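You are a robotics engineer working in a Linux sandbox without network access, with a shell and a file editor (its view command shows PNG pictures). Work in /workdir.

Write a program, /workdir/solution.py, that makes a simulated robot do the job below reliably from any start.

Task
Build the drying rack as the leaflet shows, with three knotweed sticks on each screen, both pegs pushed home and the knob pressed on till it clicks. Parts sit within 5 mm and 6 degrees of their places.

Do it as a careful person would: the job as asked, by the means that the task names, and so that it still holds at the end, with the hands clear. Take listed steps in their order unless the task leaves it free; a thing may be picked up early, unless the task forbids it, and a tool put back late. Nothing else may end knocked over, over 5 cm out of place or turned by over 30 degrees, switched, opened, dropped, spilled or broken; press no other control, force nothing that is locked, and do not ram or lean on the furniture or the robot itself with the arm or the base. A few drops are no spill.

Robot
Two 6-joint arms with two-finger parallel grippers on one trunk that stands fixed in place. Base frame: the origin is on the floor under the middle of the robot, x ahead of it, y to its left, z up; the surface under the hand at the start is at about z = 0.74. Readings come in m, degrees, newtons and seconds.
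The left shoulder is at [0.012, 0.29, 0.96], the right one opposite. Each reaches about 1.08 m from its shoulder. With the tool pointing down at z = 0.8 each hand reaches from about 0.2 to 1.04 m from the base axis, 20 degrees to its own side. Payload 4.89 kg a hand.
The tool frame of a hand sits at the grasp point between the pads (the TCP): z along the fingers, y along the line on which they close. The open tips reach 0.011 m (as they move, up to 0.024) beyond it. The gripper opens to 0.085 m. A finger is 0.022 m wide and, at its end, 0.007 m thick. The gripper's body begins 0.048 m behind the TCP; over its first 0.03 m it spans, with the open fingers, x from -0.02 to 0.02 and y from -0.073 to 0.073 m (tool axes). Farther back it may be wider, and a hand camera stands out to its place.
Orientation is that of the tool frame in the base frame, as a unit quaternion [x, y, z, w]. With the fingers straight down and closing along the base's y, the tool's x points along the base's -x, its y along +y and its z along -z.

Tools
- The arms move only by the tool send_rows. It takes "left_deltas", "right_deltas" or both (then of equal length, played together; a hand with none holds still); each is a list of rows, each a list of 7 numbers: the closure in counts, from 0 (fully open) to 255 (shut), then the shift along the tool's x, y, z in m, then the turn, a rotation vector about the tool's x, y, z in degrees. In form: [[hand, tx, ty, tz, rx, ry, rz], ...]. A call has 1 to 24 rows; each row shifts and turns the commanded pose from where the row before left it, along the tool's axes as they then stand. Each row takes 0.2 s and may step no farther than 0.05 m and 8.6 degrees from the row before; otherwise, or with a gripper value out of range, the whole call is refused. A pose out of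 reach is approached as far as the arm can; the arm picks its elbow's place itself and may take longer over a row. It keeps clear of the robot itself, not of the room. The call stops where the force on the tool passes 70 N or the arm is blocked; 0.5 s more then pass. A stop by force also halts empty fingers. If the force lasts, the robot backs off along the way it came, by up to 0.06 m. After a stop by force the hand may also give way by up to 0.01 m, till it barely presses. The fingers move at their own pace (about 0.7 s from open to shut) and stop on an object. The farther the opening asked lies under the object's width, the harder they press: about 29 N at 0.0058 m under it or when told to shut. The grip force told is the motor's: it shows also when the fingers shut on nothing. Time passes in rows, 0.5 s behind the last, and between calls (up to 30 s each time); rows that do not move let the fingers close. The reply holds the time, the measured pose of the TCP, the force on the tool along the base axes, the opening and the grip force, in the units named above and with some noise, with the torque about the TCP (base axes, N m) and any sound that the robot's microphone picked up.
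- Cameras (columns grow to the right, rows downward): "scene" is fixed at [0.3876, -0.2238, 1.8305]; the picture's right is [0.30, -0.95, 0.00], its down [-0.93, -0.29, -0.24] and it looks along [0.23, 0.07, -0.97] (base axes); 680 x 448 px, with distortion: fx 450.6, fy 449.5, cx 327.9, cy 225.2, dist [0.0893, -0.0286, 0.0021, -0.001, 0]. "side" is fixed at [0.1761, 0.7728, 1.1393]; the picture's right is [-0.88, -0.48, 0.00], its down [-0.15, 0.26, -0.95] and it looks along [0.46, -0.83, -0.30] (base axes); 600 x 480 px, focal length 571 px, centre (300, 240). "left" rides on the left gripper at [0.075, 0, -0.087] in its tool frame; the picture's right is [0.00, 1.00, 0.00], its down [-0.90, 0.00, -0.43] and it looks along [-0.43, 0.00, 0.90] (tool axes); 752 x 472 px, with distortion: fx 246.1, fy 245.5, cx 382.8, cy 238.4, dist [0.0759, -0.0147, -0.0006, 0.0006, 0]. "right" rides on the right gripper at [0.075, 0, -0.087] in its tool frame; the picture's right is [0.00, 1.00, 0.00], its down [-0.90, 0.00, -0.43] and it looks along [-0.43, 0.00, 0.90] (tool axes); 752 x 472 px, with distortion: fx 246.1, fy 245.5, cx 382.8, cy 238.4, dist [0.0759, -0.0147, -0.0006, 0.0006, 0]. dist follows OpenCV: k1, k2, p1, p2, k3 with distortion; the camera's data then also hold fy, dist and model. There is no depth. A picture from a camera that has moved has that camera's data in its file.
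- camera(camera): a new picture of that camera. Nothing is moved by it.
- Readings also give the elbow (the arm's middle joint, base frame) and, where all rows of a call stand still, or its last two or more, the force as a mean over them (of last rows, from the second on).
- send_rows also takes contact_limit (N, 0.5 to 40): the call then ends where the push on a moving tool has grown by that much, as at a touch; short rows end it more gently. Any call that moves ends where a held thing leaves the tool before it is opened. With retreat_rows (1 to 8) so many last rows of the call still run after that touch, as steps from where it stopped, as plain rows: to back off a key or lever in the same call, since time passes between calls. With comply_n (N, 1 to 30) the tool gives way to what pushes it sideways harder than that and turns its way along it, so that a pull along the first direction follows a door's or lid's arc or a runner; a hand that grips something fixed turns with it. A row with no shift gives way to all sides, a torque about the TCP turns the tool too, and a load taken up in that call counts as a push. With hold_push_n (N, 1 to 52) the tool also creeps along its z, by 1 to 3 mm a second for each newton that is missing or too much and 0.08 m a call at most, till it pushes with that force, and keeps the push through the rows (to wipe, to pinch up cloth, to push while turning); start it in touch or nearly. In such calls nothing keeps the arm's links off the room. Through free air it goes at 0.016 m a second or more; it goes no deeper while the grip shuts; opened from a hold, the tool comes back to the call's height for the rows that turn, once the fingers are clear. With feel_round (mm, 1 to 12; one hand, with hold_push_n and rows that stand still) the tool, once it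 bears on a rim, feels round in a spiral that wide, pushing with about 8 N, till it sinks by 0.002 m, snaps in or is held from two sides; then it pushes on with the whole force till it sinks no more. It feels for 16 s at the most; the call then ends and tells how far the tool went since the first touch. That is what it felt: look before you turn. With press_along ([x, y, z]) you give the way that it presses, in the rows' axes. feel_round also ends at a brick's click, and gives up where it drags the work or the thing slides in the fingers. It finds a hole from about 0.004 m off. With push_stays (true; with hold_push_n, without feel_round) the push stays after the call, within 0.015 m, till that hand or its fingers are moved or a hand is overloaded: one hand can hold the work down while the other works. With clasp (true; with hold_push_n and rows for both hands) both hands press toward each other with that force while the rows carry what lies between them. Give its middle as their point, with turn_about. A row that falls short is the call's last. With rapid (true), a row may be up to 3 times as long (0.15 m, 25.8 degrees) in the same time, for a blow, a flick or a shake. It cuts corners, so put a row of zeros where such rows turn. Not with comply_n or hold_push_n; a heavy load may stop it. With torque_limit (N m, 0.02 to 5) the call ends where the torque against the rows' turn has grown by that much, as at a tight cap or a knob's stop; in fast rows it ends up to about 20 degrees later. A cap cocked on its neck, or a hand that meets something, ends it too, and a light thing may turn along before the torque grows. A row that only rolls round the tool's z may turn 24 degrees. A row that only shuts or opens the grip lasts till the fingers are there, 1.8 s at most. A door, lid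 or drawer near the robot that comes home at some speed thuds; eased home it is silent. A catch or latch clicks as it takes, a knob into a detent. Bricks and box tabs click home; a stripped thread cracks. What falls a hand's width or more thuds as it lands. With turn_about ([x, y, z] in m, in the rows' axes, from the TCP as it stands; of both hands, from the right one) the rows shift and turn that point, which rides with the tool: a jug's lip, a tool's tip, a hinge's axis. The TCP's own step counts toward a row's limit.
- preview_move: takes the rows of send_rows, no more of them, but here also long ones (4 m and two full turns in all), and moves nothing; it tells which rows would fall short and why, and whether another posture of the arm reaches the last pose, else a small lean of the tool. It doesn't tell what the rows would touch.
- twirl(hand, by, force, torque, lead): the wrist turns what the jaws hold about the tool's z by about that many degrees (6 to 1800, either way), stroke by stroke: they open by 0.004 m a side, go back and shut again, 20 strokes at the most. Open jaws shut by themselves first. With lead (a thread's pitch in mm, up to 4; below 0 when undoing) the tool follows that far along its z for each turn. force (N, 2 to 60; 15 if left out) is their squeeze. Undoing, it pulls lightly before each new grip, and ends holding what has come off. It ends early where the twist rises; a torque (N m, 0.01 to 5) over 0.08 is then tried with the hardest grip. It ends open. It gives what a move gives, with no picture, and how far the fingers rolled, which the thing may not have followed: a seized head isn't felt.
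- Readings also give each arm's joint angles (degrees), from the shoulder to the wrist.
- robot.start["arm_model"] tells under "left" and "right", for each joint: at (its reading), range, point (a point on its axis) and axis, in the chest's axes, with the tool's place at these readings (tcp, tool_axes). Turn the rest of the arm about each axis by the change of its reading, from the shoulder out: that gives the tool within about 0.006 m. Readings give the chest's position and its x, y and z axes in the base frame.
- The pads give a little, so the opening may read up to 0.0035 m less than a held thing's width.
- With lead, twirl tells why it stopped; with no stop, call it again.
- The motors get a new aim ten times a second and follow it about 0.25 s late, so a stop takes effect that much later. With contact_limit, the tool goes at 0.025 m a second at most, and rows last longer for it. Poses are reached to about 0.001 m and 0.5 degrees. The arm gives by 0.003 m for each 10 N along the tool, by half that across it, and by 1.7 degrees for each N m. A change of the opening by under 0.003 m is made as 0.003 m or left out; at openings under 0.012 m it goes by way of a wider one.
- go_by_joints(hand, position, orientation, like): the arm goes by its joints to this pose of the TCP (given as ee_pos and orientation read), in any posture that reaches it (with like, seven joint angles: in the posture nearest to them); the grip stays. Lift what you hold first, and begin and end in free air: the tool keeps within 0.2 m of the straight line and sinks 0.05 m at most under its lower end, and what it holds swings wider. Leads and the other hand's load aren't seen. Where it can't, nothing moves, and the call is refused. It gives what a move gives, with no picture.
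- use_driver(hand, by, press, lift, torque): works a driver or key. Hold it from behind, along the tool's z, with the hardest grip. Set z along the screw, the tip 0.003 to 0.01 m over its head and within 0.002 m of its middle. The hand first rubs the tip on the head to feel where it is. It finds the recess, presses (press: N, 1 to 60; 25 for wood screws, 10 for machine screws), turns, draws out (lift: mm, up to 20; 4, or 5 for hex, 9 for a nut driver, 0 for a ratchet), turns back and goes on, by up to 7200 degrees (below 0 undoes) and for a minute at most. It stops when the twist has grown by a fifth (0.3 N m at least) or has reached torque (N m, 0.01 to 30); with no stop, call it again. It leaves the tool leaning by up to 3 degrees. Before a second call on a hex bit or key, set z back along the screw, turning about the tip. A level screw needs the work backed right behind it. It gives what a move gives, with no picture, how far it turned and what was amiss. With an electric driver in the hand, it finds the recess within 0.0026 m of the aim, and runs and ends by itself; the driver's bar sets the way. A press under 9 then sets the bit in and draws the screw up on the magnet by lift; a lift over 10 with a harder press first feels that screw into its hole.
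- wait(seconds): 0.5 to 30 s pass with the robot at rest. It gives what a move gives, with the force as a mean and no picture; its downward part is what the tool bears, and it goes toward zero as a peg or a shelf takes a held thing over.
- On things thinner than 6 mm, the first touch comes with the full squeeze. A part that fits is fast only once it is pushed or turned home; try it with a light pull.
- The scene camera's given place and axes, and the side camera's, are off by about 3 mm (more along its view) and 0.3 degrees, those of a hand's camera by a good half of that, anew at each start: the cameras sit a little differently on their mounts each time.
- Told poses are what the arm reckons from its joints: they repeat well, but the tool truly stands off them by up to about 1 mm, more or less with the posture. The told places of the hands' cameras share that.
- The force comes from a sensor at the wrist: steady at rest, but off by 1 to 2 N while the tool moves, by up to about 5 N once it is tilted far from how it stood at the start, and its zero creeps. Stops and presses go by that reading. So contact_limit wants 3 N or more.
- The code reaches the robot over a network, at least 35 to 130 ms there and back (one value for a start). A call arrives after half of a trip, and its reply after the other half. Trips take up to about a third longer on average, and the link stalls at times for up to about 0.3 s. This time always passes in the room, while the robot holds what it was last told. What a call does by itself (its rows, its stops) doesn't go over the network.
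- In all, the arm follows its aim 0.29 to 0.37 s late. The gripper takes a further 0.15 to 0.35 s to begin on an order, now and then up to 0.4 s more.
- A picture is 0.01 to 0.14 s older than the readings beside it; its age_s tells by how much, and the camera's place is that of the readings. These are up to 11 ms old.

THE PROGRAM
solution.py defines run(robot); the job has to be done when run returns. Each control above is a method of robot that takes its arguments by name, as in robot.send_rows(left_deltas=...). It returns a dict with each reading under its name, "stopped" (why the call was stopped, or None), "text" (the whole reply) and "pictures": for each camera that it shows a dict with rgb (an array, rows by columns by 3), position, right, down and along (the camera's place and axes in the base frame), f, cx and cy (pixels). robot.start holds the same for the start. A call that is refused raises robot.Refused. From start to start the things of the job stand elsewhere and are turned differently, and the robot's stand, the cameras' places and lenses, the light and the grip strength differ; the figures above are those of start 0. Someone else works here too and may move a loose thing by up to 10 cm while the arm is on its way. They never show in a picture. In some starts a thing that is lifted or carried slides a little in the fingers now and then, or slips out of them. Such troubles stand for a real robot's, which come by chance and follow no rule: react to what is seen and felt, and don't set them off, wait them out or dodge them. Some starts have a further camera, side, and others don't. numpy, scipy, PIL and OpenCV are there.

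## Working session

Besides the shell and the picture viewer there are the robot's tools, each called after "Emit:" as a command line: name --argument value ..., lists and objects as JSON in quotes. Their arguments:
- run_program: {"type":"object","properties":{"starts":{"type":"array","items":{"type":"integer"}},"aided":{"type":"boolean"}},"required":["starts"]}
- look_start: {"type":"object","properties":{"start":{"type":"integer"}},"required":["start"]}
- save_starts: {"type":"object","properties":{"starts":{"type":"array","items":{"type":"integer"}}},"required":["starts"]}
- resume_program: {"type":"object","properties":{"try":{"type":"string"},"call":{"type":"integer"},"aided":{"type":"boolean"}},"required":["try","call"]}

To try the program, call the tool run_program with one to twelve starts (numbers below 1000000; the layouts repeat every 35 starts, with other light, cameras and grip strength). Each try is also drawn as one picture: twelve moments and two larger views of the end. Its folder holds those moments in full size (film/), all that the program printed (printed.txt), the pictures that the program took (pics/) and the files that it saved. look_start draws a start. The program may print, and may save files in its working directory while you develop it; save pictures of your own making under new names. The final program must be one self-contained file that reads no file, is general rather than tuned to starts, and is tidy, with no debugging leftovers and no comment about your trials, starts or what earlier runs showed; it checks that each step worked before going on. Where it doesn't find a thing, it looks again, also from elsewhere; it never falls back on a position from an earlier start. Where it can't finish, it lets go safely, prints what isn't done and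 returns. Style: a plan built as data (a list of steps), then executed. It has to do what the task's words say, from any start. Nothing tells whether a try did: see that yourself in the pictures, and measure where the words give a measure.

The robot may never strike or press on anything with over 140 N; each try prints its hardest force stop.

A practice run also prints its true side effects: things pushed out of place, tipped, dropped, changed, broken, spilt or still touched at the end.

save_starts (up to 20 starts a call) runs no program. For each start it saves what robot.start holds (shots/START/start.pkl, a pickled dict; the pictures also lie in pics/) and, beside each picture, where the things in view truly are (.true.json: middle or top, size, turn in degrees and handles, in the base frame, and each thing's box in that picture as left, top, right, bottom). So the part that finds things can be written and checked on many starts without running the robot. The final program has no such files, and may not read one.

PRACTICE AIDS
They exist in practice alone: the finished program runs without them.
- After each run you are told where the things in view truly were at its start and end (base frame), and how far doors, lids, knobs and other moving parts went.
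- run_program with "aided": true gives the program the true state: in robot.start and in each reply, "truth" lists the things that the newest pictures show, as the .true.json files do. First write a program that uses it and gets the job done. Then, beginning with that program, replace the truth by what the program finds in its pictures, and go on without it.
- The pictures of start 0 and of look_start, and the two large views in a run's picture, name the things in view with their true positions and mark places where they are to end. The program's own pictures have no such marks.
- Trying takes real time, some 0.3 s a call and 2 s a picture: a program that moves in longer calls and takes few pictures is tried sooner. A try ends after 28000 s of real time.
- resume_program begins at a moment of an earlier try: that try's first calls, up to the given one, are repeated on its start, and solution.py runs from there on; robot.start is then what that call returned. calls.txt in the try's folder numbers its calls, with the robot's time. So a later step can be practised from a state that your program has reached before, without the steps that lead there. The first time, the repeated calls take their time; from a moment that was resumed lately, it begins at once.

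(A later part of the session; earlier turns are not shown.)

View /workdir/work/m.png

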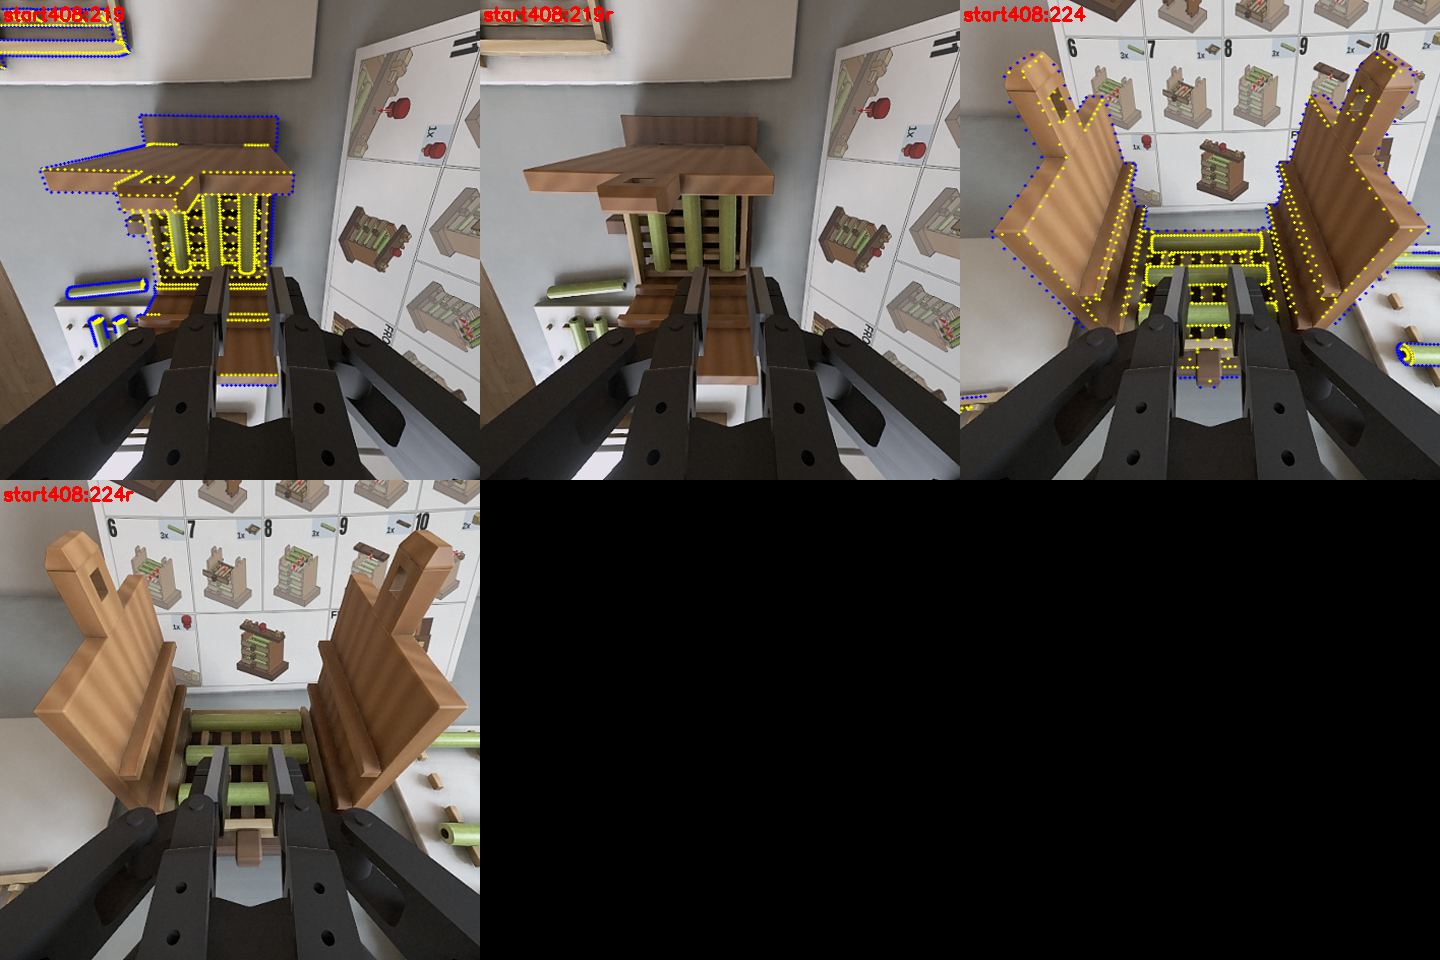

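```bash
cd /workdir; awk -F'[][]' '$2>=219 && $2<=372' runs/032_start408/log.txt | grep -v " pic \| mv " | cut -c1-170 | head -120
```

```text
[219] rack e0.56 c0.00 n414 at [686.8, -97.6, 771.8] h-89.3 d[0.4, -0.2, -0.2] r[0.1, 0.0, -0.2]
[219] refit bottom screen e0.52 c0.25 n411 at [687.3, -96.6, 787.2] h-89.3 d[-0.1, 1.0, 0.1] r[-0.0, 0.0, 0.0]
[219] refit stick e0.55 c0.22 n66 at [721.2, -96.1, 798.9] h-89.0 d[-0.1, 1.1, -0.2] r[0.3, -0.0, 0.3]
[219] refit stick e0.55 c0.22 n64 at [721.2, -95.6, 799.4] h-89.0 d[-0.2, 1.6, 0.3] r[0.4, -0.0, 0.4]
[219] check fit the back stick of the bottom screen False [-1.1 -0.1 -0.2  0.   0.3  0.3]
[224] rack e0.52 c0.00 n742 at [687.6, -98.0, 772.8] h-89.4 d[0.9, -0.3, 0.8] r[-0.0, 0.0, -0.1]
[224] refit bottom screen e0.56 c0.33 n339 at [687.9, -97.0, 787.3] h-89.3 d[-0.3, 0.9, 0.2] r[0.0, -0.1, 0.2]
[224] refit stick e0.48 c0.16 n149 at [722.1, -96.5, 799.5] h-89.1 d[0.2, 0.1, 0.1] r[0.6, -0.0, 0.1]
[224] refit stick e0.54 c0.15 n155 at [722.2, -97.8, 806.1] h-89.2 d[0.3, -1.2, 6.8] r[-0.3, 1.7, 0.0]
[224] check fit the back stick of the bottom screen False [ 1.2  0.3  6.8 -1.7 -0.3  0. ]
[224] SETBACK fit the back stick of the bottom screen the stick is not in its place
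[224] STEP fit the back stick of the bottom screen cpu 94 real 787
[255] rack e0.49 c0.00 n1590 at [687.5, -97.9, 771.6] h-89.6 d[-0.2, 0.0, -0.4] r[-0.0, -0.2, -0.1]
[255] refit screen e0.37 c0.67 n2896 at [557.8, 99.2, 750.3] h-87.4 d[-0.2, 0.3, 1.5] r[0.7, -0.1, -0.1]
[255] refit screen e0.37 c0.67 n2899 at [557.8, 99.2, 750.3] h-87.4 d[-0.2, 0.3, 1.5] r[0.8, -0.1, -0.1]
[255] refit screen e0.33 c0.61 n2886 at [550.5, 98.9, 750.6] h92.6 d[-7.5, 0.0, 1.7] r[0.9, -0.5, 179.8]
[255] located e0.37 c0.67 n2896 at [557.8, 99.2, 750.3] h-87.4 d[-0.2, 0.3, 1.5] r[0.7, -0.1, -0.1]
[255] settled e0.00 c0.00 n0 at [557.6, 99.1, 749.7] h-87.3 d[-0.2, -0.1, -0.6] r[-0.3, -0.0, 0.1]
[255] refit screen e0.42 c0.68 n1985 at [696.3, 257.9, 750.4] h-87.1 d[-0.2, 0.1, 1.3] r[-0.2, -1.7, 0.4]
[255] refit screen e0.42 c0.68 n1978 at [696.4, 257.9, 750.5] h-87.1 d[-0.2, 0.1, 1.4] r[-0.1, -1.9, 0.3]
[255] refit screen e0.34 c0.62 n2063 at [684.0, 257.6, 752.2] h92.7 d[-12.6, -0.2, 3.1] r[-1.1, 0.9, -179.8]
[255] located e0.42 c0.68 n1985 at [696.3, 257.9, 750.4] h-87.1 d[-0.2, 0.1, 1.3] r[-0.2, -1.7, 0.4]
[255] settled e0.00 c0.00 n0 at [696.1, 257.9, 749.7] h-87.0 d[-0.2, 0.0, -0.7] r[-0.2, 1.0, 0.1]
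[255] refit stick e0.58 c0.81 n293 at [640.7, -305.5, 754.6] h89.6 d[0.3, -0.4, -2.2] r[0.5, 0.0, -0.3]
[255] refit stick e0.58 c0.81 n293 at [640.7, -305.5, 754.5] h89.6 d[0.3, -0.4, -2.2] r[0.8, 0.0, -0.2]
[255] refit stick e0.58 c0.81 n293 at [640.7, -305.5, 754.6] h-90.3 d[0.3, -0.4, -2.2] r[0.0, -0.6, 179.8]
[255] located e0.58 c0.81 n293 at [640.7, -305.5, 754.6] h89.6 d[0.3, -0.4, -2.2] r[0.5, 0.0, -0.3]
[255] settled e0.00 c0.00 n0 at [640.8, -305.2, 756.6] h89.6 d[0.0, 0.3, 2.0] r[-0.3, 0.0, 0.0]
[255] refit stick e0.53 c0.57 n363 at [537.8, -211.4, 747.9] h7.2 d[0.1, 0.4, -0.0] r[0.1, 0.8, -0.4]
[255] refit stick e0.53 c0.57 n363 at [537.8, -211.4, 747.7] h7.1 d[0.1, 0.4, -0.2] r[0.2, 0.9, -0.4]
[255] refit stick e0.53 c0.57 n363 at [537.8, -211.5, 747.8] h-172.8 d[0.1, 0.4, -0.1] r[0.9, -0.1, 179.6]
[255] located e0.53 c0.57 n363 at [537.8, -211.4, 747.9] h7.2 d[0.1, 0.4, -0.0] r[0.1, 0.8, -0.4]
[255] settled e0.00 c0.00 n0 at [537.8, -211.4, 747.8] h7.3 d[-0.1, 0.0, -0.0] r[-0.1, -0.6, 0.1]
[255] refit stick e0.68 c0.90 n340 at [516.8, -304.2, 756.6] h89.3 d[-0.1, 0.6, -0.3] r[0.9, 0.1, -0.5]
[255] refit stick e0.68 c0.90 n339 at [516.8, -304.2, 756.6] h89.3 d[-0.1, 0.6, -0.3] r[1.0, 0.4, -0.5]
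[255] refit stick e0.68 c0.90 n340 at [516.8, -304.2, 756.6] h-90.7 d[-0.0, 0.6, -0.3] r[0.1, -1.2, 179.5]
[255] located e0.68 c0.90 n340 at [516.8, -304.2, 756.6] h89.3 d[-0.1, 0.6, -0.3] r[0.9, 0.1, -0.5]
[255] settled e0.00 c0.00 n0 at [516.8, -304.1, 756.7] h89.4 d[0.0, 0.1, 0.1] r[-0.7, -0.1, 0.0]
[255] refit stick e0.69 c0.88 n334 at [547.9, -304.4, 756.8] h89.4 d[-0.1, 0.7, -0.4] r[1.1, 0.1, -0.2]
[255] refit stick e0.69 c0.88 n334 at [547.9, -304.4, 756.7] h89.4 d[-0.1, 0.6, -0.4] r[1.4, 0.2, -0.2]
[255] refit stick e0.69 c0.88 n338 at [547.9, -304.5, 756.6] h-90.6 d[-0.1, 0.5, -0.5] r[0.1, -1.5, 179.8]
[255] located e0.69 c0.88 n334 at [547.9, -304.4, 756.8] h89.4 d[-0.1, 0.7, -0.4] r[1.1, 0.1, -0.2]
[255] settled e0.00 c0.00 n0 at [547.8, -304.4, 756.8] h89.5 d[-0.1, -0.0, 0.0] r[-0.9, -0.1, 0.1]
[255] refit stick e0.63 c0.94 n241 at [733.9, -305.5, 756.7] h89.7 d[0.7, -0.5, -0.5] r[1.4, -0.1, 0.1]
[255] refit stick e0.62 c0.93 n241 at [733.8, -306.0, 756.8] h90.0 d[0.6, -1.0, -0.3] r[2.5, 0.5, 0.4]
[255] refit stick e0.62 c0.94 n241 at [733.9, -305.6, 756.7] h-90.3 d[0.7, -0.5, -0.4] r[0.2, 2.1, -179.9]
[255] located e0.63 c0.94 n241 at [733.9, -305.5, 756.7] h89.7 d[0.7, -0.5, -0.5] r[1.4, -0.1, 0.1]
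[255] settled e0.00 c0.00 n0 at [733.9, -305.5, 756.8] h89.4 d[0.0, 0.0, 0.1] r[-1.2, 0.2, -0.3]
[255] refit stick e0.67 c0.75 n331 at [580.9, -580.6, 747.6] h129.0 d[-0.0, 0.9, -0.4] r[-0.1, -0.3, 0.1]
[255] refit stick e0.67 c0.75 n332 at [580.9, -580.6, 747.5] h128.9 d[-0.0, 0.9, -0.4] r[1.0, -1.6, 0.1]
[255] refit stick e0.67 c0.75 n331 at [580.9, -580.7, 747.5] h-51.1 d[-0.0, 0.9, -0.4] r[0.4, -0.2, -179.9]
[255] located e0.67 c0.75 n331 at [580.9, -580.6, 747.6] h129.0 d[-0.0, 0.9, -0.4] r[-0.1, -0.3, 0.1]
[255] settled e0.00 c0.00 n0 at [580.9, -580.7, 747.7] h128.9 d[0.0, -0.0, 0.1] r[0.1, 0.2, -0.0]
[255] refit knob e0.68 c0.66 n325 at [504.9, 203.5, 765.4] h79.0 d[3.9, -1.4, 0.5] r[1.2, -0.2, -1.2]
[255] refit knob e0.68 c0.66 n325 at [504.9, 203.5, 765.5] h78.5 d[3.9, -1.4, 0.6] r[1.8, -0.4, -1.3]
[255] refit knob e0.35 c0.52 n214 at [504.9, 178.1, 766.7] h-99.7 d[3.9, -26.8, 1.8] r[-0.2, -0.3, -179.0]
[255] located e0.68 c0.66 n325 at [504.9, 203.5, 765.4] h79.0 d[3.9, -1.4, 0.5] r[1.2, -0.2, -1.2]
[255] settled e0.00 c0.00 n0 at [504.9, 203.4, 765.2] h78.8 d[0.1, -0.1, -0.1] r[-1.1, 0.2, -0.2]
[255] refit peg e0.54 c0.81 n330 at [496.9, 308.3, 754.3] h98.0 d[-0.3, -0.9, 1.4] r[0.3, 0.5, -0.9]
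[255] refit peg e0.53 c0.80 n331 at [496.8, 308.2, 754.5] h97.8 d[-0.4, -1.0, 1.6] r[-0.2, 1.5, -1.2]
[255] refit peg e0.30 c0.62 n329 at [495.1, 317.9, 752.0] h-86.1 d[-2.1, 8.7, -0.9] r[0.1, 1.1, 174.9]
[255] located e0.54 c0.81 n330 at [496.9, 308.3, 754.3] h98.0 d[-0.3, -0.9, 1.4] r[0.3, 0.5, -0.9]
[255] settled e0.00 c0.00 n0 at [496.8, 308.3, 753.3] h98.1 d[-0.1, 0.0, -1.0] r[-0.2, -0.6, 0.0]
[255] refit peg e0.55 c0.74 n365 at [572.6, 227.3, 753.9] h97.8 d[-0.4, 0.1, 1.0] r[0.4, 0.9, -0.0]
[255] refit peg e0.54 c0.74 n369 at [572.6, 227.3, 753.9] h97.6 d[-0.4, 0.1, 1.0] r[0.7, 1.8, -0.2]
[255] refit peg e0.27 c0.59 n367 at [571.3, 236.0, 753.4] h-86.1 d[-1.7, 8.7, 0.5] r[0.4, -1.7, 176.1]
[255] located e0.55 c0.74 n365 at [572.6, 227.3, 753.9] h97.8 d[-0.4, 0.1, 1.0] r[0.4, 0.9, -0.0]
[255] settled e0.00 c0.00 n0 at [572.7, 227.1, 753.2] h98.0 d[0.1, -0.2, -0.7] r[-0.3, -1.0, 0.2]
[255] refit rail e0.68 c0.80 n1461 at [565.5, -411.4, 748.7] h3.0 d[0.5, 0.3, -0.7] r[0.3, 0.6, 0.2]
[255] refit rail e0.68 c0.80 n1461 at [565.5, -411.4, 748.7] h3.0 d[0.5, 0.3, -0.7] r[0.3, 0.6, 0.2]
[255] refit rail e0.68 c0.80 n1461 at [565.5, -411.4, 748.7] h-177.0 d[0.5, 0.3, -0.7] r[0.9, 0.9, -179.8]
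[255] located e0.68 c0.80 n1461 at [565.5, -411.4, 748.7] h3.0 d[0.5, 0.3, -0.7] r[0.3, 0.6, 0.2]
[255] way up e0.20 c0.00 n207 at [564.5, -404.8, 760.8] h3.0
[255] settled e0.00 c0.00 n0 at [565.5, -411.4, 760.8] h-177.0 d[-0.0, 0.0, 0.0] r[-0.3, -0.0, 0.0]
[255] in place? back stick of the bottom screen e0.55 c0.10 n225 at [722.7, -98.3, 800.8] h-89.4 d[0.6, -0.7, 1.7] r[-0.1, 0.0, 0.1]
[284] rack e0.52 c0.00 n2009 at [686.6, -97.0, 772.2] h-89.6 d[-0.8, 0.9, 0.2] r[0.1, -0.0, -0.1]
[284] refit screen e0.46 c0.65 n3342 at [558.4, 99.1, 749.6] h-87.2 d[0.8, -0.0, -0.1] r[-0.5, 0.1, 0.1]
[284] refit screen e0.46 c0.65 n3342 at [558.4, 99.1, 749.6] h-87.2 d[0.8, -0.0, -0.1] r[-0.6, 0.1, 0.1]
[284] refit screen e0.34 c0.53 n3354 at [538.2, 98.3, 749.4] h92.5 d[-19.3, -0.8, -0.2] r[-0.3, 0.3, 179.8]
[284] located e0.46 c0.65 n3342 at [558.4, 99.1, 749.6] h-87.2 d[0.8, -0.0, -0.1] r[-0.5, 0.1, 0.1]
[284] settled e0.00 c0.00 n0 at [558.4, 99.1, 749.3] h-87.2 d[-0.0, 0.1, -0.2] r[0.2, -0.0, -0.0]
[284] refit screen e0.37 c0.63 n3003 at [696.1, 258.5, 749.9] h-87.4 d[-0.1, 0.6, 0.2] r[0.5, -0.6, -0.5]
[284] refit screen e0.36 c0.63 n3003 at [696.1, 258.5, 749.9] h-87.4 d[-0.1, 0.6, 0.3] r[0.5, -0.6, -0.5]
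[284] refit screen e0.30 c0.57 n3093 at [685.5, 258.0, 749.8] h92.7 d[-10.6, 0.1, 0.1] r[-0.8, -0.3, 179.7]
[284] located e0.37 c0.63 n3003 at [696.1, 258.5, 749.9] h-87.4 d[-0.1, 0.6, 0.2] r[0.5, -0.6, -0.5]
[284] settled e0.00 c0.00 n0 at [696.0, 258.5, 749.3] h-87.4 d[-0.1, 0.0, -0.6] r[-0.1, 0.9, 0.0]
[284] refit stick e0.66 c0.89 n343 at [639.8, -304.5, 756.4] h90.0 d[-0.9, 0.7, -0.2] r[-0.5, 0.1, 0.4]
[284] refit stick e0.66 c0.90 n341 at [639.9, -304.0, 757.3] h89.8 d[-0.8, 1.2, 0.7] r[0.9, 0.4, 0.2]
[284] refit stick e0.66 c0.90 n341 at [639.9, -304.1, 757.1] h-90.2 d[-0.8, 1.1, 0.5] r[-0.2, 0.7, -179.8]
[284] located e0.66 c0.89 n343 at [639.8, -304.5, 756.4] h90.0 d[-0.9, 0.7, -0.2] r[-0.5, 0.1, 0.4]
[284] settled e0.00 c0.00 n0 at [639.9, -304.4, 756.8] h89.9 d[0.1, 0.1, 0.4] r[0.5, -0.1, -0.1]
[284] refit stick e0.63 c0.74 n347 at [539.0, -211.2, 745.6] h7.2 d[1.2, 0.3, -2.2] r[0.6, 0.1, -0.1]
[284] refit stick e0.64 c0.74 n345 at [539.3, -211.1, 745.5] h7.3 d[1.5, 0.3, -2.3] r[2.5, 0.6, -0.0]
[284] refit stick e0.63 c0.74 n347 at [539.2, -211.1, 745.6] h-172.8 d[1.4, 0.3, -2.3] r[0.5, -0.8, 179.9]
[284] located e0.63 c0.74 n347 at [539.0, -211.2, 745.6] h7.2 d[1.2, 0.3, -2.2] r[0.6, 0.1, -0.1]
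[284] settled e0.00 c0.00 n0 at [538.5, -211.8, 747.0] h7.6 d[-0.5, -0.7, 1.4] r[-0.6, -0.1, 0.4]
[284] refit stick e0.67 c0.85 n369 at [515.1, -304.7, 755.9] h89.9 d[-1.7, -0.6, -0.8] r[-0.0, -0.0, 0.5]
[284] refit stick e0.67 c0.85 n369 at [515.0, -304.7, 755.9] h89.9 d[-1.7, -0.6, -0.8] r[-0.1, -0.2, 0.5]
[284] refit stick e0.67 c0.85 n368 at [515.0, -304.7, 755.9] h-90.1 d[-1.7, -0.5, -0.8] r[0.0, 0.2, -179.5]
[284] located e0.67 c0.85 n369 at [515.1, -304.7, 755.9] h89.9 d[-1.7, -0.6, -0.8] r[-0.0, -0.0, 0.5]
[284] settled e0.00 c0.00 n0 at [515.1, -304.6, 756.5] h89.9 d[0.0, 0.1, 0.5] r[-0.0, 0.0, 0.0]
[284] refit stick e0.61 c0.84 n368 at [546.4, -302.9, 758.5] h89.7 d[-1.4, 1.5, 1.7] r[-0.5, -0.2, 0.2]
[284] refit stick e0.61 c0.84 n367 at [546.5, -302.7, 758.6] h89.7 d[-1.4, 1.7, 1.9] r[-0.9, -0.8, 0.2]
[284] refit stick e0.61 c0.84 n367 at [546.5, -302.6, 758.6] h-90.3 d[-1.4, 1.8, 1.9] r[0.2, -0.8, -179.8]
[284] located e0.61 c0.84 n368 at [546.4, -302.9, 758.5] h89.7 d[-1.4, 1.5, 1.7] r[-0.5, -0.2, 0.2]
[284] settled e0.00 c0.00 n0 at [546.1, -303.4, 756.8] h89.8 d[-0.3, -0.6, -1.6] r[0.3, 0.2, 0.0]
[284] refit stick e0.65 c0.89 n343 at [732.9, -304.7, 756.6] h90.0 d[-1.0, 0.8, -0.2] r[-0.4, -0.2, 0.6]
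[284] refit stick e0.65 c0.89 n343 at [732.9, -304.7, 756.5] h90.0 d[-1.0, 0.8, -0.3] r[-0.4, -0.8, 0.6]
[284] refit stick e0.65 c0.89 n343 at [732.9, -304.7, 756.5] h-90.0 d[-1.0, 0.8, -0.3] r[0.3, -0.3, -179.4]
[284] located e0.65 c0.89 n343 at [732.9, -304.7, 756.6] h90.0 d[-1.0, 0.8, -0.2] r[-0.4, -0.2, 0.6]
[284] settled e0.00 c0.00 n0 at [732.9, -304.7, 756.7] h90.0 d[-0.0, 0.0, 0.2] r[0.2, 0.2, 0.0]
[284] refit stick e0.66 c0.82 n337 at [580.5, -580.6, 746.8] h128.6 d[-0.4, 0.1, -0.9] r[0.7, 0.1, -0.3]
[284] refit stick e0.66 c0.82 n331 at [580.6, -580.7, 746.7] h128.6 d[-0.4, 0.0, -1.0] r[1.4, -0.0, -0.3]
[284] refit stick e0.66 c0.82 n336 at [580.5, -580.6, 746.8] h-51.4 d[-0.4, 0.1, -0.9] r[0.1, -1.0, 179.7]
[284] located e0.66 c0.82 n337 at [580.5, -580.6, 746.8] h128.6 d[-0.4, 0.1, -0.9] r[0.7, 0.1, -0.3]
[284] settled e0.00 c0.00 n0 at [580.5, -580.4, 747.5] h128.6 d[0.0, 0.1, 0.7] r[-0.6, -0.0, 0.0]
[284] refit knob e0.64 c0.78 n378 at [506.5, 203.6, 765.8] h78.5 d[1.6, 0.2, 0.6] r[0.9, -0.2, -0.5]
[284] refit knob e0.64 c0.78 n377 at [506.6, 203.6, 765.9] h77.6 d[1.7, 0.2, 0.7] r[1.5, -0.4, -0.7]
[284] refit knob e0.43 c0.72 n383 at [502.6, 175.6, 765.6] h-95.8 d[-2.3, -27.8, 0.4] r[-0.1, 0.2, -173.5]
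[284] located e0.64 c0.78 n378 at [506.5, 203.6, 765.8] h78.5 d[1.6, 0.2, 0.6] r[0.9, -0.2, -0.5]
```

```bash
cd /workdir; cat src/d_find.py; grep -n "def fit\b" -A75 src/c_vis.py | head -5; sed -n 1,110p src/c_vis.py
```

```text
# ---------------------------------------------------------------------------
# Finding things: colour maps seen from above propose poses, the edge fit tests them
# ---------------------------------------------------------------------------

CELL = 0.002
WORK_AREA = np.array([[0.20, -0.76], [1.10, 0.62]])


def around(point, reach):
    return point[:2] + [[-reach], [reach]]


def lying(shape, rotation=np.eye(4), on=(TABLE_Z + MAT_Z) / 2):
    """The pose in which a turned shape rests on a level, with its middle over the origin."""
    points = apply(rotation, np.vstack(shape.corners))
    middle = (points.min(0) + points.max(0)) / 2
    return pose((-middle[0], -middle[1], on - points[:, 2].min())) @ rotation


@dataclass(frozen=True)
class Rest:
    """A way to lie. The template matches `poses[0]` over `turns`; all poses are then tried there.

    A `fixed` rest has but one height; in a `fallen` one a thing lies only after a mishap.
    """
    poses: tuple
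    turns: tuple = tuple(range(0, 180, 6))
    doubt: tuple = (3, 3, 4, 3, 3, 4)
    slices: tuple = ()
    fixed: bool = False
    fallen: bool = False
    odds: float = 1.0

    def raised(self, rise):
        """The same on top of something, where it is less likely and may lie askew."""
        return replace(self, poses=tuple(shift(z=rise) @ T for T in self.poses), doubt=(4, 4, 6, 6, 6, 6), odds=0.7 * self.odds)


@dataclass(frozen=True, eq=False)
class Kind:
    """Things without a tint are pale and told apart by `bearing`: the way in which they lie from the base."""
    name: str
    shape: Shape
    tint: Tint | None
    rests: tuple
    count: int = 1
    bearing: float | None = None

    @property
    def cue(self):
        return saturation if self.tint else brightness


def turned(T, count):
    return tuple(turn(Z, 360 * k / count) @ T for k in range(count))


DARK_WOOD = Tint(0.30, 0.20, (30, 140))
PALE_WOOD = Tint(0.16, 0.25, (100, 300))
SQUARE = tuple(range(-16, 17, 2))
QUARTER = tuple(range(0, 90, 5))
ALL_ROUND = tuple(range(0, 360, 12))
FLAT = (4, 4, 0.01, 0.01, 0.01, 2)

side_kind = Kind("side", SIDE, Tint(0.39, 0.42), (
    Rest(turned(pose((0, 0, MAT_Z + 0.026)), 2), doubt=(5, 5, 1, 0.7, 0.7, 4),
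         slices=(0.785, 0.85, 0.91, 0.94), fixed=True),
    Rest(tuple(T for face in (-90, 90) for T in turned(lying(SIDE, turn(Y, face)), 2)), doubt=(6, 6, 4, 3, 3, 4), fallen=True)), 2)
base_kind = Kind("base", BASE, DARK_WOOD, (Rest((lying(BASE, on=TABLE_Z),), doubt=(3, 3, 1, 0.5, 0.5, 4), fixed=True),))
rail_kind = Kind("rail", RAIL, DARK_WOOD, (Rest((lying(RAIL),)), Rest((lying(RAIL, RAIL_OVER),), fallen=True, odds=0.9)))
screen_kind = Kind("screen", SCREEN, PALE_WOOD, (
    Rest(turned(lying(SCREEN) @ shift(y=-9), 4), QUARTER),
    Rest(turned(lying(SCREEN, turn(X, 185.5)) @ shift(y=-9), 4), QUARTER, fallen=True)), 3)
stick_kind = Kind("stick", STICK, Tint(-0.10, 0.49), (Rest((lying(STICK),)),), 9)
knob_kind = Kind("knob", KNOB, Tint(0.9, 0.05, slack=0.2), (
    Rest(turned(shift(x=-6) @ lying(KNOB, turn(Y, 96)), 8), (0,), (2.5, 2.5, 3, 2, 2, 12)),
    Rest((pose((0, 0, MAT_Z + 0.012)),), (0,), (3, 3, 1, 1, 1, 1), fixed=True),
    Rest((lying(KNOB, turn(Y, 180)),), (0,), (3, 3, 4, 1, 1, 1), odds=0.8)))
holder_kind = Kind("knob holder", KNOB_HOLDER, PALE_WOOD, (
    Rest((lying(KNOB_HOLDER, on=MAT_Z),), tuple(range(0, 90, 10)), (2, 2, 0.5, 0.5, 0.5, 6), fixed=True),))
peg_kind = Kind("peg", PEG, Tint(0.15, 0.45, (70, 300)), (
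    Rest((lying(PEG),), ALL_ROUND, (2, 2, 4, 4, 4, 8)),
    Rest(tuple(lying(PEG, turn(X, roll)) for roll in (90, -90, 180)), ALL_ROUND, (2, 2, 4, 4, 4, 8), odds=0.8)), 2)
leaflet_kind = Kind("leaflet", LEAFLET, None, (Rest((pose((0, 0, TABLE_Z)),), SQUARE, (3, 14, 1, 0.3, 1, 2)),), bearing=0)
mat_kinds = [Kind("mat", shape, None, (Rest((lying(shape, on=TABLE_Z),), SQUARE, FLAT),), bearing=bearing)
             for shape, bearing in zip(MATS, (100, -100))]


def footprint(points_by_piece, size):
    mask = np.zeros((2 * size + 1,) * 2, np.uint8)
    for points in points_by_piece:
        cells = np.round(16 * (points[:, 1::-1] / CELL + size)).astype(np.int32)
        cv2.fillConvexPoly(mask, cv2.convexHull(cells), 255, cv2.LINE_8, 4)
    return mask > 0


def grown(mask, cells):
    disc = cv2.getStructuringElement(cv2.MORPH_ELLIPSE, (2 * cells + 1,) * 2)
    return cv2.dilate(mask.astype(np.uint8), disc) > 0


def templates(kind, rest, heading_degrees):
    """(height, kernel) pairs that weigh a thing's inside against a band around it."""
    pieces = [apply(turn(Z, heading_degrees) @ rest.poses[0], p) for p in kind.shape.corners]
    every = np.vstack(pieces)
    low, high = every[:, 2].min(), every[:, 2].max()
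    size = int(np.abs(every[:, :2]).max() / CELL) + 10
    whole = footprint(pieces, size)
    if rest.slices:
        cuts = [(z, footprint([p for p in pieces if p[:, 2].min() <= z <= p[:, 2].max()], size)) for z in rest.slices]
        bands = [(z, cut, grown(whole, 4) & ~cut) for z, cut in cuts]
    elif kind.tint:
        blur = int(0.3 * (high - low) / CELL)
        bands = [(0.3 * low + 0.7 * high, whole, grown(whole, blur + 4) & ~grown(whole, blur))]
    else:
        grounded = grown(footprint([every[every[:, 2] < MAT_Z + MM]], size), 6)
        bands = [(MAT_Z - 0.004, whole & grown(~whole, 3) & grounded, grown(whole, 3) & ~whole & grounded)]
    return [(z, (inside / inside.sum() - 0.85 * outside / outside.sum()).astype(np.float32) / len(bands))
            for z, inside, outside in bands]


class Finder:
    """Looks for things in a set of views, within an area; `tall` things hide what is behind them."""

    def __init__(self, views, tall=(), area=WORK_AREA):
        self.views, self.corner = views, area[0]
        self.nearness = {view: view.nearness(tall) for view in views}
        self.cells = np.stack(np.meshgrid(*(np.arange(*limits, CELL) for limits in area.T), indexing="ij"), -1)

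    def sees(self, view, points):
        """The pixels of a grid of points, and which of them are in plain sight."""
        pixels, depths = view.project(points), (points - view.eye) @ view.T[:3, 2]
        return pixels, view.shows(pixels) & (view.sample(pixels, self.nearness[view]) * depths < 1)

    def layer(self, tint, z):
        """How well the views agree on the tint (or, without one, on pale borders) at height z."""
        points = np.dstack([self.cells, np.full(self.cells.shape[:2], z)])
        total, weights = 0, 0.02
        for view in self.views:
            pixels, seen = self.sees(view, points)
            weight = seen * unit(view.eye - points)[..., 2] ** 2
            colours = view.sample(pixels)
            if tint:
                value = tint(colours)
            else:
                level = brightness(colours)
                value = np.tanh((level - cv2.GaussianBlur(level, (0, 0), 3)) / 0.03) * (saturation(colours) < 0.15)
            total, weights = total + weight * value, weights + weight
        return (total / weights).astype(np.float32)

    def taken(self, kind, known, z):
        """The cells at height z that belong to known things of much the same colour."""
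        taken = np.zeros(self.cells.shape[:2], np.uint8)
        for shape, T in known if kind.tint else ():
            points = apply(T, np.vstack(shape.corners))
            alike = shape is kind.shape or not (shape.plain or {shape, kind.shape} & {STICK, KNOB})
            if alike and -0.03 < z - points[:, 2].min() and z - points[:, 2].max() < 0.005:
                cells = (points[:, :2] - self.corner) / CELL
                cv2.fillConvexPoly(taken, cv2.convexHull(cells[:, ::-1].round().astype(np.int32)), 1)
        return taken

    def proposals(self, kind, rest, known):
        """Poses about the origin at which the rest's template matches, best first."""
        layer = lru_cache(maxsize=None)(lambda z: self.layer(kind.tint, z) * (1 - self.taken(kind, known, z)))
        scores = np.array([sum(cv2.filter2D(layer(round(z, 3)), -1, kernel, borderType=cv2.BORDER_CONSTANT)
                               for z, kernel in templates(kind, rest, angle)) for angle in rest.turns])
        best, angles = scores.max(0), scores.argmax(0)
        for T in (T for shape, T in known if shape is BASE and kind.bearing is not None):
            best *= unit(self.cells - T[:2, 3]) @ turn(Z, kind.bearing)[:2, 0] > 0.6
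        for _ in range(kind.count + 5):
            cell = np.unravel_index(best.argmax(), best.shape)
            if best[cell] < 0.12:
                return
            T = pose((*self.cells[cell], 0)) @ turn(Z, rest.turns[angles[cell]])
            yield best[cell], T, rest
            best[np.abs(self.cells - self.cells[cell]).max(-1) < 0.012] = 0
            best[kind.shape.box_distance(apply(inv(T @ rest.poses[0]), np.dstack(
                [self.cells, np.full(best.shape, apply(rest.poses[0], kind.shape.middle)[2])]))) < 0] = 0

    def find(self, kind, rests, known, count, refuted=()):
        """Up to `count` well-supported fits that clash neither with `known` nor with each other.

        It takes more to be believed at the `refuted` places, where a close look has shown no such thing,
        and in front of a known thing of the same kind, which shows the same colour.
        """
        proposals = sorted((p for rest in rests for p in self.proposals(kind, rest, known)), key=lambda p: -p[0])
        shape, found = kind.shape, []
        alike = [(other, T) for other, T in known if other is shape]
        tested = []  # dev
        for score, T, rest in proposals:
            if len(found) >= count and score < 0.75 * min(s for s, _ in found):
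                break
            views = self.clearest(shape, T @ rest.poses[0])
            best = likeliest(judge(kind, T @ lie, views, known, rest.doubt) for lie in rest.poses)
            backed = np.mean([np.isfinite(view.reach(apply(best.T, shape.sketch), alike)) for view in views])
            refusals = sum(np.linalg.norm(apply(best.T, shape.middle) - place) < shape.radius / 2 for place in refuted)
            best.colour *= rest.odds * (1 - backed ** 2) * 0.6 ** refusals
            tested.append((round(float(score), 2), round(best.edges, 2), round(best.colour, 2), best.T[:3, 3].round(3)))  # dev
            if best.believed:
                found.append((score, settled(kind, best, views, known) if kind.tint else best))
        self.tested = tested  # dev
        return distinct(shape, [best for _, best in found], known)[:count]

    def clearest(self, shape, T):
        """The three views that show most of a placed shape, and from nearest."""
        points = apply(T, shape.sketch)
        scores = [self.sees(view, points[None])[1].mean() / np.linalg.norm(points.mean(0) - view.eye) for view in self.views]
        return [self.views[k] for k in np.argsort(scores)[::-1][:3]]


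def judge(kind, start, views, others, doubt, frame=None):
    """Fits a thing's edges, and measures how well its colour stands out there."""
    result = fit([(kind.shape, start)], views, others, doubt, frame, kind.cue)
    own, around = (np.vstack(c) for c in zip(*(view.patches(kind.shape, result.T, others) for view in views)))
    if len(own) and kind.tint:
        result.colour = float(kind.tint(own).mean() - kind.tint(around).sum() / (len(around) + 1))
    elif len(own):
        result.colour = float(np.mean(saturation(own) < 0.15))
    return result


def likeliest(fits):
    """The fit with most evidence; one that comes later must be clearly better."""
    return reduce(lambda best, other: other if other.evidence > best.evidence + 0.06 * abs(best.evidence) else best, fits)


def plausible(shape, T, others):
    """Whether a thing neither lies inside another nor floats."""
    apart_from_all = all(other.plain or gap(shape, T, other, U) > -3 * MM for other, U in others)
    return apart_from_all and any(gap(shape, T, other, U) < 0.015 for other, U in others)


def distinct(shape, fits, known):
    """Those of the fits that can be true together, best first."""
    kept = []
    for best in sorted(fits, key=lambda result: -result.merit):
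        if shape.plain or plausible(shape, best.T, [*known, *((shape, other.T) for other in kept)]):
            kept.append(best)
    return kept


def settled(kind, free, views, others):
    """The same thing at rest on what lies under it, unless the freely fitted pose suits the pictures clearly better."""
    shape = kind.shape
    rest, lie = max(((rest, lie) for rest in kind.rests for lie in rest.poses), key=lambda pair: pair[1][2, :3] @ free.T[2, :3])
    upright = Rotation.align_vectors([Z], [free.T[:3, :3] @ lie[2, :3]])[0].as_matrix() @ free.T[:3, :3]
    middle = apply(free.T, shape.middle)
    sight = middle - views[0].eye

    def as_seen(T):
        """The pose with the turn and the height of T that lies on the line of sight."""
        moved = middle + sight * (apply(T, shape.middle)[2] - middle[2]) / min(sight[2], -0.02)
        return pose(moved - T[:3, :3] @ shape.middle, T[:3, :3])

    flat = pose(apply(lie, shape.middle) - upright @ shape.middle, upright)
    guesses = [shift(z=-4.5) @ flat, shift(z=4.5) @ flat] + [free.T] * bool(apart(flat, free.T)[1] > 6)
    starts, results = [], []
    for T in [flat] if rest.fixed else guesses:
        for _ in () if rest.fixed else range(2):
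            T = resting(shape, as_seen(T), others, apart(flat, T)[1] < 0.5)
        if all(max(apart(T, earlier)) > 0.7 for earlier in starts):
            starts.append(T)
            results.append(fit([(shape, as_seen(T))], views, others, (1.5, 1.5, 0.3, 0.3, 0.3, 1.5), cue=kind.cue))
    best = max(results, key=lambda result: result.edges)
    sunk = any(gap(shape, free.T, other, T) < -2 * MM for other, T in others if other is TABLE or other in MATS)
    return Fit(best.T, best.edges, best.count, free.colour) if sunk or best.edges > free.edges - 0.05 else free
211:def fit(members, views, others, doubt, frame=None, cue=saturation):
212-    """Moves (shape, pose) pairs as one body onto the edges in the views; gives the first one's pose.
213-
214-    `doubt` is how far they may be off, in millimetres and degrees along the axes of `frame`.
215-    Without a frame these are level axes through the first shape's middle, turned the way it lies.


# ---------------------------------------------------------------------------
# Pictures, and fitting a shape's edges to them
# ---------------------------------------------------------------------------

SWELL_PX = 0.4


def saturation(rgb):
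    return (rgb.max(-1) - rgb.min(-1)) / (rgb.max(-1) + 20)


def brightness(rgb):
    return np.log(rgb.mean(-1) + 40)


def darkness(rgb):
    return -brightness(rgb)


@dataclass(frozen=True)
class Tint:
    """A colour as log(red / green) and log(green / blue), with the range of its brightness."""
    warm: float
    yellow: float
    level: tuple = (30, 300)
    slack: float = 0.09

    def __call__(self, rgb):
        r, g, b = np.moveaxis(np.log(rgb + 4), -1, 0)
        size = np.hypot(self.warm, self.yellow)
        along = ((r - g) * self.warm + (g - b) * self.yellow) / size ** 2
        across = ((r - g) * self.yellow - (g - b) * self.warm) / size
        top = rgb.max(-1)
        lit = np.clip(np.minimum(top / self.level[0], self.level[1] / (top + 1)), 0, 1) ** 3
        return lit * np.clip((along - 0.25) / 0.45, 0, 1) * np.exp(-0.5 * (across / self.slack) ** 4)


class View:
    """One picture with its camera. `blockers` are the (shape, pose) pairs of the robot in it."""

    def __init__(self, picture):
        axes = np.array([picture["right"], picture["down"], picture["along"]]).T
        self.T = pose(picture["position"], Rotation.from_matrix(axes).as_matrix())
        self.focal = np.array([picture["f"], picture.get("fy", picture["f"])], float)
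        self.centre = np.array([picture["cx"], picture["cy"]], float) - 0.5
        self.lens = np.array(picture.get("dist", np.zeros(5)), float)
        self.blockers = []
        rgb = np.asarray(picture["rgb"], np.float32)[..., :3]
        self.size = np.array(rgb.shape[1::-1])
        coarse = cv2.resize(rgb, None, fx=0.2, fy=0.2, interpolation=cv2.INTER_AREA).reshape(-1, 3)
        greys = coarse[(coarse.min(1) > 0.72 * coarse.max(1)) & (coarse.max(1) > 70) & (coarse.max(1) < 250)]
        white = np.median(greys if len(greys) > 50 else coarse, axis=0)
        self.rgb = rgb * (150 / np.maximum(white, 1)).astype(np.float32)

    @property
    def eye(self):
        return self.T[:3, 3]

    def project(self, points):
        """Pixels of the points; those behind the camera or far aside land outside the picture."""
        q = (points - self.eye) @ self.T[:3, :3]
        depth = np.maximum(q[..., 2], 1e-6)
        x, y = np.clip(q[..., 0] / depth, -4, 4), np.clip(q[..., 1] / depth, -4, 4)
        r = np.minimum(x * x + y * y, 3.2)
        k1, k2, p1, p2, k3 = self.lens
        scale = 1 + r * (k1 + r * (k2 + r * k3))
        bent = np.stack([x * scale + 2 * p1 * x * y + p2 * (r + 2 * x * x),
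                         y * scale + 2 * p2 * x * y + p1 * (r + 2 * y * y)], -1)
        return bent * self.focal + self.centre

    def lift(self, pixels):
        """Points one metre deep on the sight lines through the pixels."""
        flat = cv2.undistortPoints(((pixels - self.centre) / self.focal).reshape(-1, 1, 2), np.eye(3), self.lens)
        return apply(self.T, np.c_[flat.reshape(-1, 2), np.ones(len(pixels))])

    def shows(self, pixels, border=3):
        return ((pixels >= border) & (pixels <= self.size - 1 - border)).all(-1)

    def sample(self, pixels, image=None):
        pixels = pixels.astype(np.float32)
        return cv2.remap(self.rgb if image is None else image, pixels[..., 0], pixels[..., 1],
                         cv2.INTER_LINEAR, borderMode=cv2.BORDER_REPLICATE)

    def reach(self, points, placed):
        """Share of the way to each point at which the sight line first meets a placed shape."""
        return first_hits(self.eye, points - self.eye, placed)

    def nearness(self, placed):
        """An image of one over the depth of the robot and the placed shapes."""
        small = self.size // 6
        pixels = (np.stack(np.meshgrid(*map(np.arange, small)), -1) + 0.5) * self.size / small
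        depths = self.reach(self.lift(pixels.reshape(-1, 2)), [*self.blockers, *placed])
        return cv2.resize((1 / depths).reshape(small[::-1]).astype(np.float32), tuple(self.size))

    def patches(self, shape, T, others):
        """The colours where the placed shape should show, and those of the free ground around it."""
        pixels = self.project(apply(T, shape.skeleton))
        pixels = pixels[self.shows(pixels)]
        if len(pixels) < 8:
            return np.zeros((0, 3)), np.zeros((0, 3))
        rim = 0.012 * self.focal[0] / np.linalg.norm(apply(T, shape.middle) - self.eye)
        grid = np.stack(np.meshgrid(*np.linspace(pixels.min(0) - rim, pixels.max(0) + rim, 40).T), -1).reshape(-1, 2)
        grid = grid[self.shows(grid)]
        far, colours = self.lift(grid), self.sample(grid[None])[0]
        own = self.reach(far, [(shape, T)])
        rest = self.reach(far, [*((s, U) for s, U in others if not s.plain), *self.blockers])
        return colours[own < rest], colours[np.isinf(own) & np.isinf(rest)]
```

```bash
cd /workdir; sed -n 110,290p src/c_vis.py
```

```text
class Outline:
    """The edges of a placed shape that one view can show, with the picture's response across them."""

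    STEP = 0.5

    def __init__(self, shape, T, view, others, reach_px, cue):
        self.view = view
        sight = unit(apply(inv(T), view.eye) - shape.points)
        facing = np.einsum("nij,nj->ni", shape.faces, sight)
        rim = (facing.max(1) > 0) & (facing.min(1) <= 0)
        keep = rim | (shape.creased & (facing.min(1) > 0.12))
        keep &= np.abs((sight * shape.tangents).sum(1)) < 0.96
        keep &= view.shows(view.project(apply(T, shape.points)), 5)
        keep = np.flatnonzero(keep)
        keep = keep[view.reach(apply(T, shape.points[keep]), [(shape, T)]) > 0.997]
        self.thinning = 1 + len(keep) // 500
        keep = keep[::self.thinning]
        outward = unit(np.cross(sight[keep], shape.tangents[keep]))
        outward *= np.sign((outward * shape.faces[keep].sum(1)).sum(1))[:, None]
        points, outward = apply(T, shape.points[keep]), outward @ T[:3, :3].T
        pixel = np.linalg.norm(points - view.eye, axis=1, keepdims=True) / view.focal[0]
        others = [*((s, U) for s, U in others if not s.plain), *view.blockers]
        beside = [view.reach(points + k * pixel * outward, others) for k in (2.5, -1.5)]
        seen = np.minimum(*beside) > 1 - 2 / view.focal[0]
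        own = view.reach(points + 2.5 * pixel * outward, [(shape, T)])
        self.rim = rim[keep][seen]
        self.bare = self.rim & (np.isinf(own) & np.isinf(beside[0]))[seen]
        self.local, points, outward = shape.points[keep][seen], points[seen], outward[seen]
        self.pixels = view.project(points)
        along = unit(view.project(points + 1e-4 * shape.tangents[keep][seen] @ T[:3, :3].T) - self.pixels)
        self.normals = along[:, ::-1] * [1, -1]
        self.normals *= np.sign(((view.project(points + 1e-4 * outward) - self.pixels) * self.normals).sum(1))[:, None]
        self.offsets = np.arange(-np.ceil(reach_px), np.ceil(reach_px) + 0.1, self.STEP)
        if len(points):
            self.slope, self.response = self._respond(along, cue)

    def _respond(self, along, cue):
        """Edges against the bare background count only where the cue falls from inside to outside."""
        padded = np.arange(-4, len(self.offsets) + 4) * self.STEP + self.offsets[0]
        line = self.pixels[:, None] + padded[None, :, None] * self.normals[:, None]
        colour = np.mean([self.view.sample(line + k * along[:, None]) for k in (-1.2, 0, 1.2)], axis=0)
        inner, outer = colour[:, :-8], colour[:, 8:]
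        slope = np.linalg.norm(colour[:, 6:-2] - colour[:, 2:-6], axis=2)
        level = 0.5 * (inner.mean(2) + outer.mean(2)) + 40
        gate = np.where(self.bare[:, None], np.clip(0.1 + (cue(inner) - cue(outer)) / 0.15, 0.1, 1.0), 0.6)
        return slope, gate * np.tanh(slope / level / 0.3)

    def moved(self, T):
        """How far each edge point has gone across its edge at pose T, in pixels."""
        return ((self.view.project(apply(T, self.local)) - self.pixels) * self.normals).sum(1)

    def jacobian(self, frame, inside):
        """The same for small twists of a frame that carries the shape at `inside`."""
        here = self.moved(frame @ inside)
        return np.stack([(self.moved(nudged(frame, 1e-5 * axis) @ inside) - here) / 1e-5 for axis in np.eye(6)], 1)

    def matches(self, expected, width):
        """The offset and strength of the likeliest picture edge near each expected offset."""
        s = self.slope
        peak = np.zeros(s.shape, bool)
        peak[:, 1:-1] = (s[:, 1:-1] >= s[:, :-2]) & (s[:, 1:-1] > s[:, 2:])
        nearness = np.exp(-0.5 * ((self.offsets - expected[:, None]) / width) ** 2)
        best = np.clip(np.argmax(self.response * peak * nearness, 1), 1, s.shape[1] - 2)
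        row = np.arange(len(s))
        a, b, c = s[row, best - 1], s[row, best], s[row, best + 1]
        refined = np.clip(0.5 * (a - c) / np.minimum(a - 2 * b + c, -1e-6), -0.5, 0.5)
        return self.offsets[best] + refined * self.STEP, self.response[row, best] * peak[row, best]


@dataclass
class Fit:
    """A fitted pose. `edges` is the mean strength of the picture's edges at the `count` points of its outline."""
    T: np.ndarray
    edges: float = 0.0
    count: int = 0
    colour: float = 0.0

    @property
    def merit(self):
        return self.edges * self.colour

    @property
    def believed(self):
        return self.edges > 0.27 and self.merit > 0.17

    @property
    def clear(self):
        return self.merit > 0.33

    @property
    def evidence(self):
        """Unlike the merit, this grows with each further edge that the pose explains."""
        return self.count * (self.edges - 0.2) * max(self.colour, 0.01)


def level_axes(shape, T):
    return pose(apply(T, shape.middle)) @ turn(Z, heading(T[:, int(abs(T[2, 0]) > 0.8)]))


def fit(members, views, others, doubt, frame=None, cue=saturation):
    """Moves (shape, pose) pairs as one body onto the edges in the views; gives the first one's pose.

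    `doubt` is how far they may be off, in millimetres and degrees along the axes of `frame`.
    Without a frame these are level axes through the first shape's middle, turned the way it lies.
    Blur makes bright things look thicker and dark ones thinner, so that swell is fitted as well.
    """
    sigma = np.array(doubt, float) * np.repeat([MM, np.radians(1)], 3)
    first = level_axes(*members[0]) if frame is None else frame
    carried = [(shape, inv(first) @ T) for shape, T in members]

    def outlines(frame, reach_px):
        placed = [(shape, frame @ inside) for shape, inside in carried]
        found = [(Outline(shape, T, view, [*others, *placed[:k], *placed[k + 1:]], reach_px(view), cue), carried[k][1])
                 for k, (shape, T) in enumerate(placed) for view in views]
        return [(outline, inside) for outline, inside in found if len(outline.local)]

    def search_px(view):
        travel = 2.5 * (sigma[:3].max() + sigma[3:].max() * members[0][0].radius)
        return np.clip(travel * view.focal[0] / max(np.linalg.norm(first[:3, 3] - view.eye), 0.08), 4, 60)

    frame, swell = nudged(first, coarse_twist(outlines(first, search_px), first, sigma)), 0.0
    prior = np.append(sigma, SWELL_PX) ** -2
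    for widths in ((2.5, 2.0, 1.5), (1.2, 1.0, 0.8, 0.8)):
        seen = outlines(frame, lambda view: 2.5 * widths[0])
        if sum(len(o.local) for o, _ in seen) < 8:
            return Fit(members[0][1])
        J = np.vstack([np.c_[o.jacobian(frame, inside), o.rim] for o, inside in seen])
        for width in widths:
            now = [o.moved(frame @ inside) + swell * o.rim for o, inside in seen]
            found, strength = np.hstack([o.matches(n, width) for (o, _), n in zip(seen, now)])
            error = found - np.hstack(now)
            weight = strength * np.clip(1 - (error / (2 * width)) ** 2, 0, 1) ** 2
            pull = J.T @ (weight * error) - prior * np.append(twist_between(first, frame), swell)
            step = np.linalg.solve(J.T @ (J * weight[:, None]) + np.diag(prior), pull)
            frame, swell = nudged(frame, step[:6]), swell + step[6]
    shares = np.hstack([np.full(len(o.local), o.thinning) for o, _ in seen])
    edges = np.average(strength * np.exp(-0.5 * (error / 1.2) ** 2), weights=shares)
    return Fit(frame @ carried[0][1], float(edges), int(shares.sum()))


def coarse_twist(outlines, frame, sigma):
    """The best of many twists within the doubt, judged by the edge responses.

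    Long edges match all along their length, so each axis is also swept through the whole doubt.
    """
    noise = np.random.default_rng(0).standard_normal((1200, 6)).clip(-2.5, 2.5)
    noise[0] = 0
    sweep = np.linspace(-2.5, 2.5, 81)[:, None] * sigma
    some = slice(None, None, 1 + sum(len(o.local) for o, _ in outlines) // 400)
    tables = [(o.response[some], o.jacobian(frame, inside)[some], o.offsets) for o, inside in outlines]

    def best_of(twists, blur):
        score, count = 0, 0
        for response, J, offsets in tables:
            smooth = cv2.GaussianBlur(response, (0, 1), blur)
            column = ((J @ twists.T - offsets[0]) / Outline.STEP + 0.5).clip(0, len(offsets) - 1).astype(int)
            score, count = score + np.take_along_axis(smooth, column, 1).sum(0), count + len(J)
        return twists[np.argmax(score / count - 0.002 * ((twists / sigma) ** 2).sum(1))]

    best = np.zeros(6)
    for scale, blur in ((1.0, 3.0), (0.4, 2.0), (0.15, 1.0)) if tables else ():
        best = best_of(best + noise * sigma * scale, blur)
        best = best_of(np.vstack([best, *(np.where(axis, sweep, best) for axis in np.eye(6))]), max(blur, 2))
    return best


def fit_hole(shape, T, views, others):
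    return fit([(shape, T)], views, others, (1.5, 1.5, 0.01, 0.01, 0.01, 0.01), T, darkness)


def calibrated_mount(views):
    """Where a hand's camera really sits, from views in which that hand is wide open."""
    seen = [copy.copy(view) for view in views]
    for view in seen:
        view.T, view.blockers = CAMERA_MOUNT, []
    pads = fit([(OPEN_PADS, np.eye(4))], seen, [], (1.5, 1.5, 1.5, 0.01, 0.01, 0.01), cue=darkness)
    return inv(pads.T) @ CAMERA_MOUNT
```

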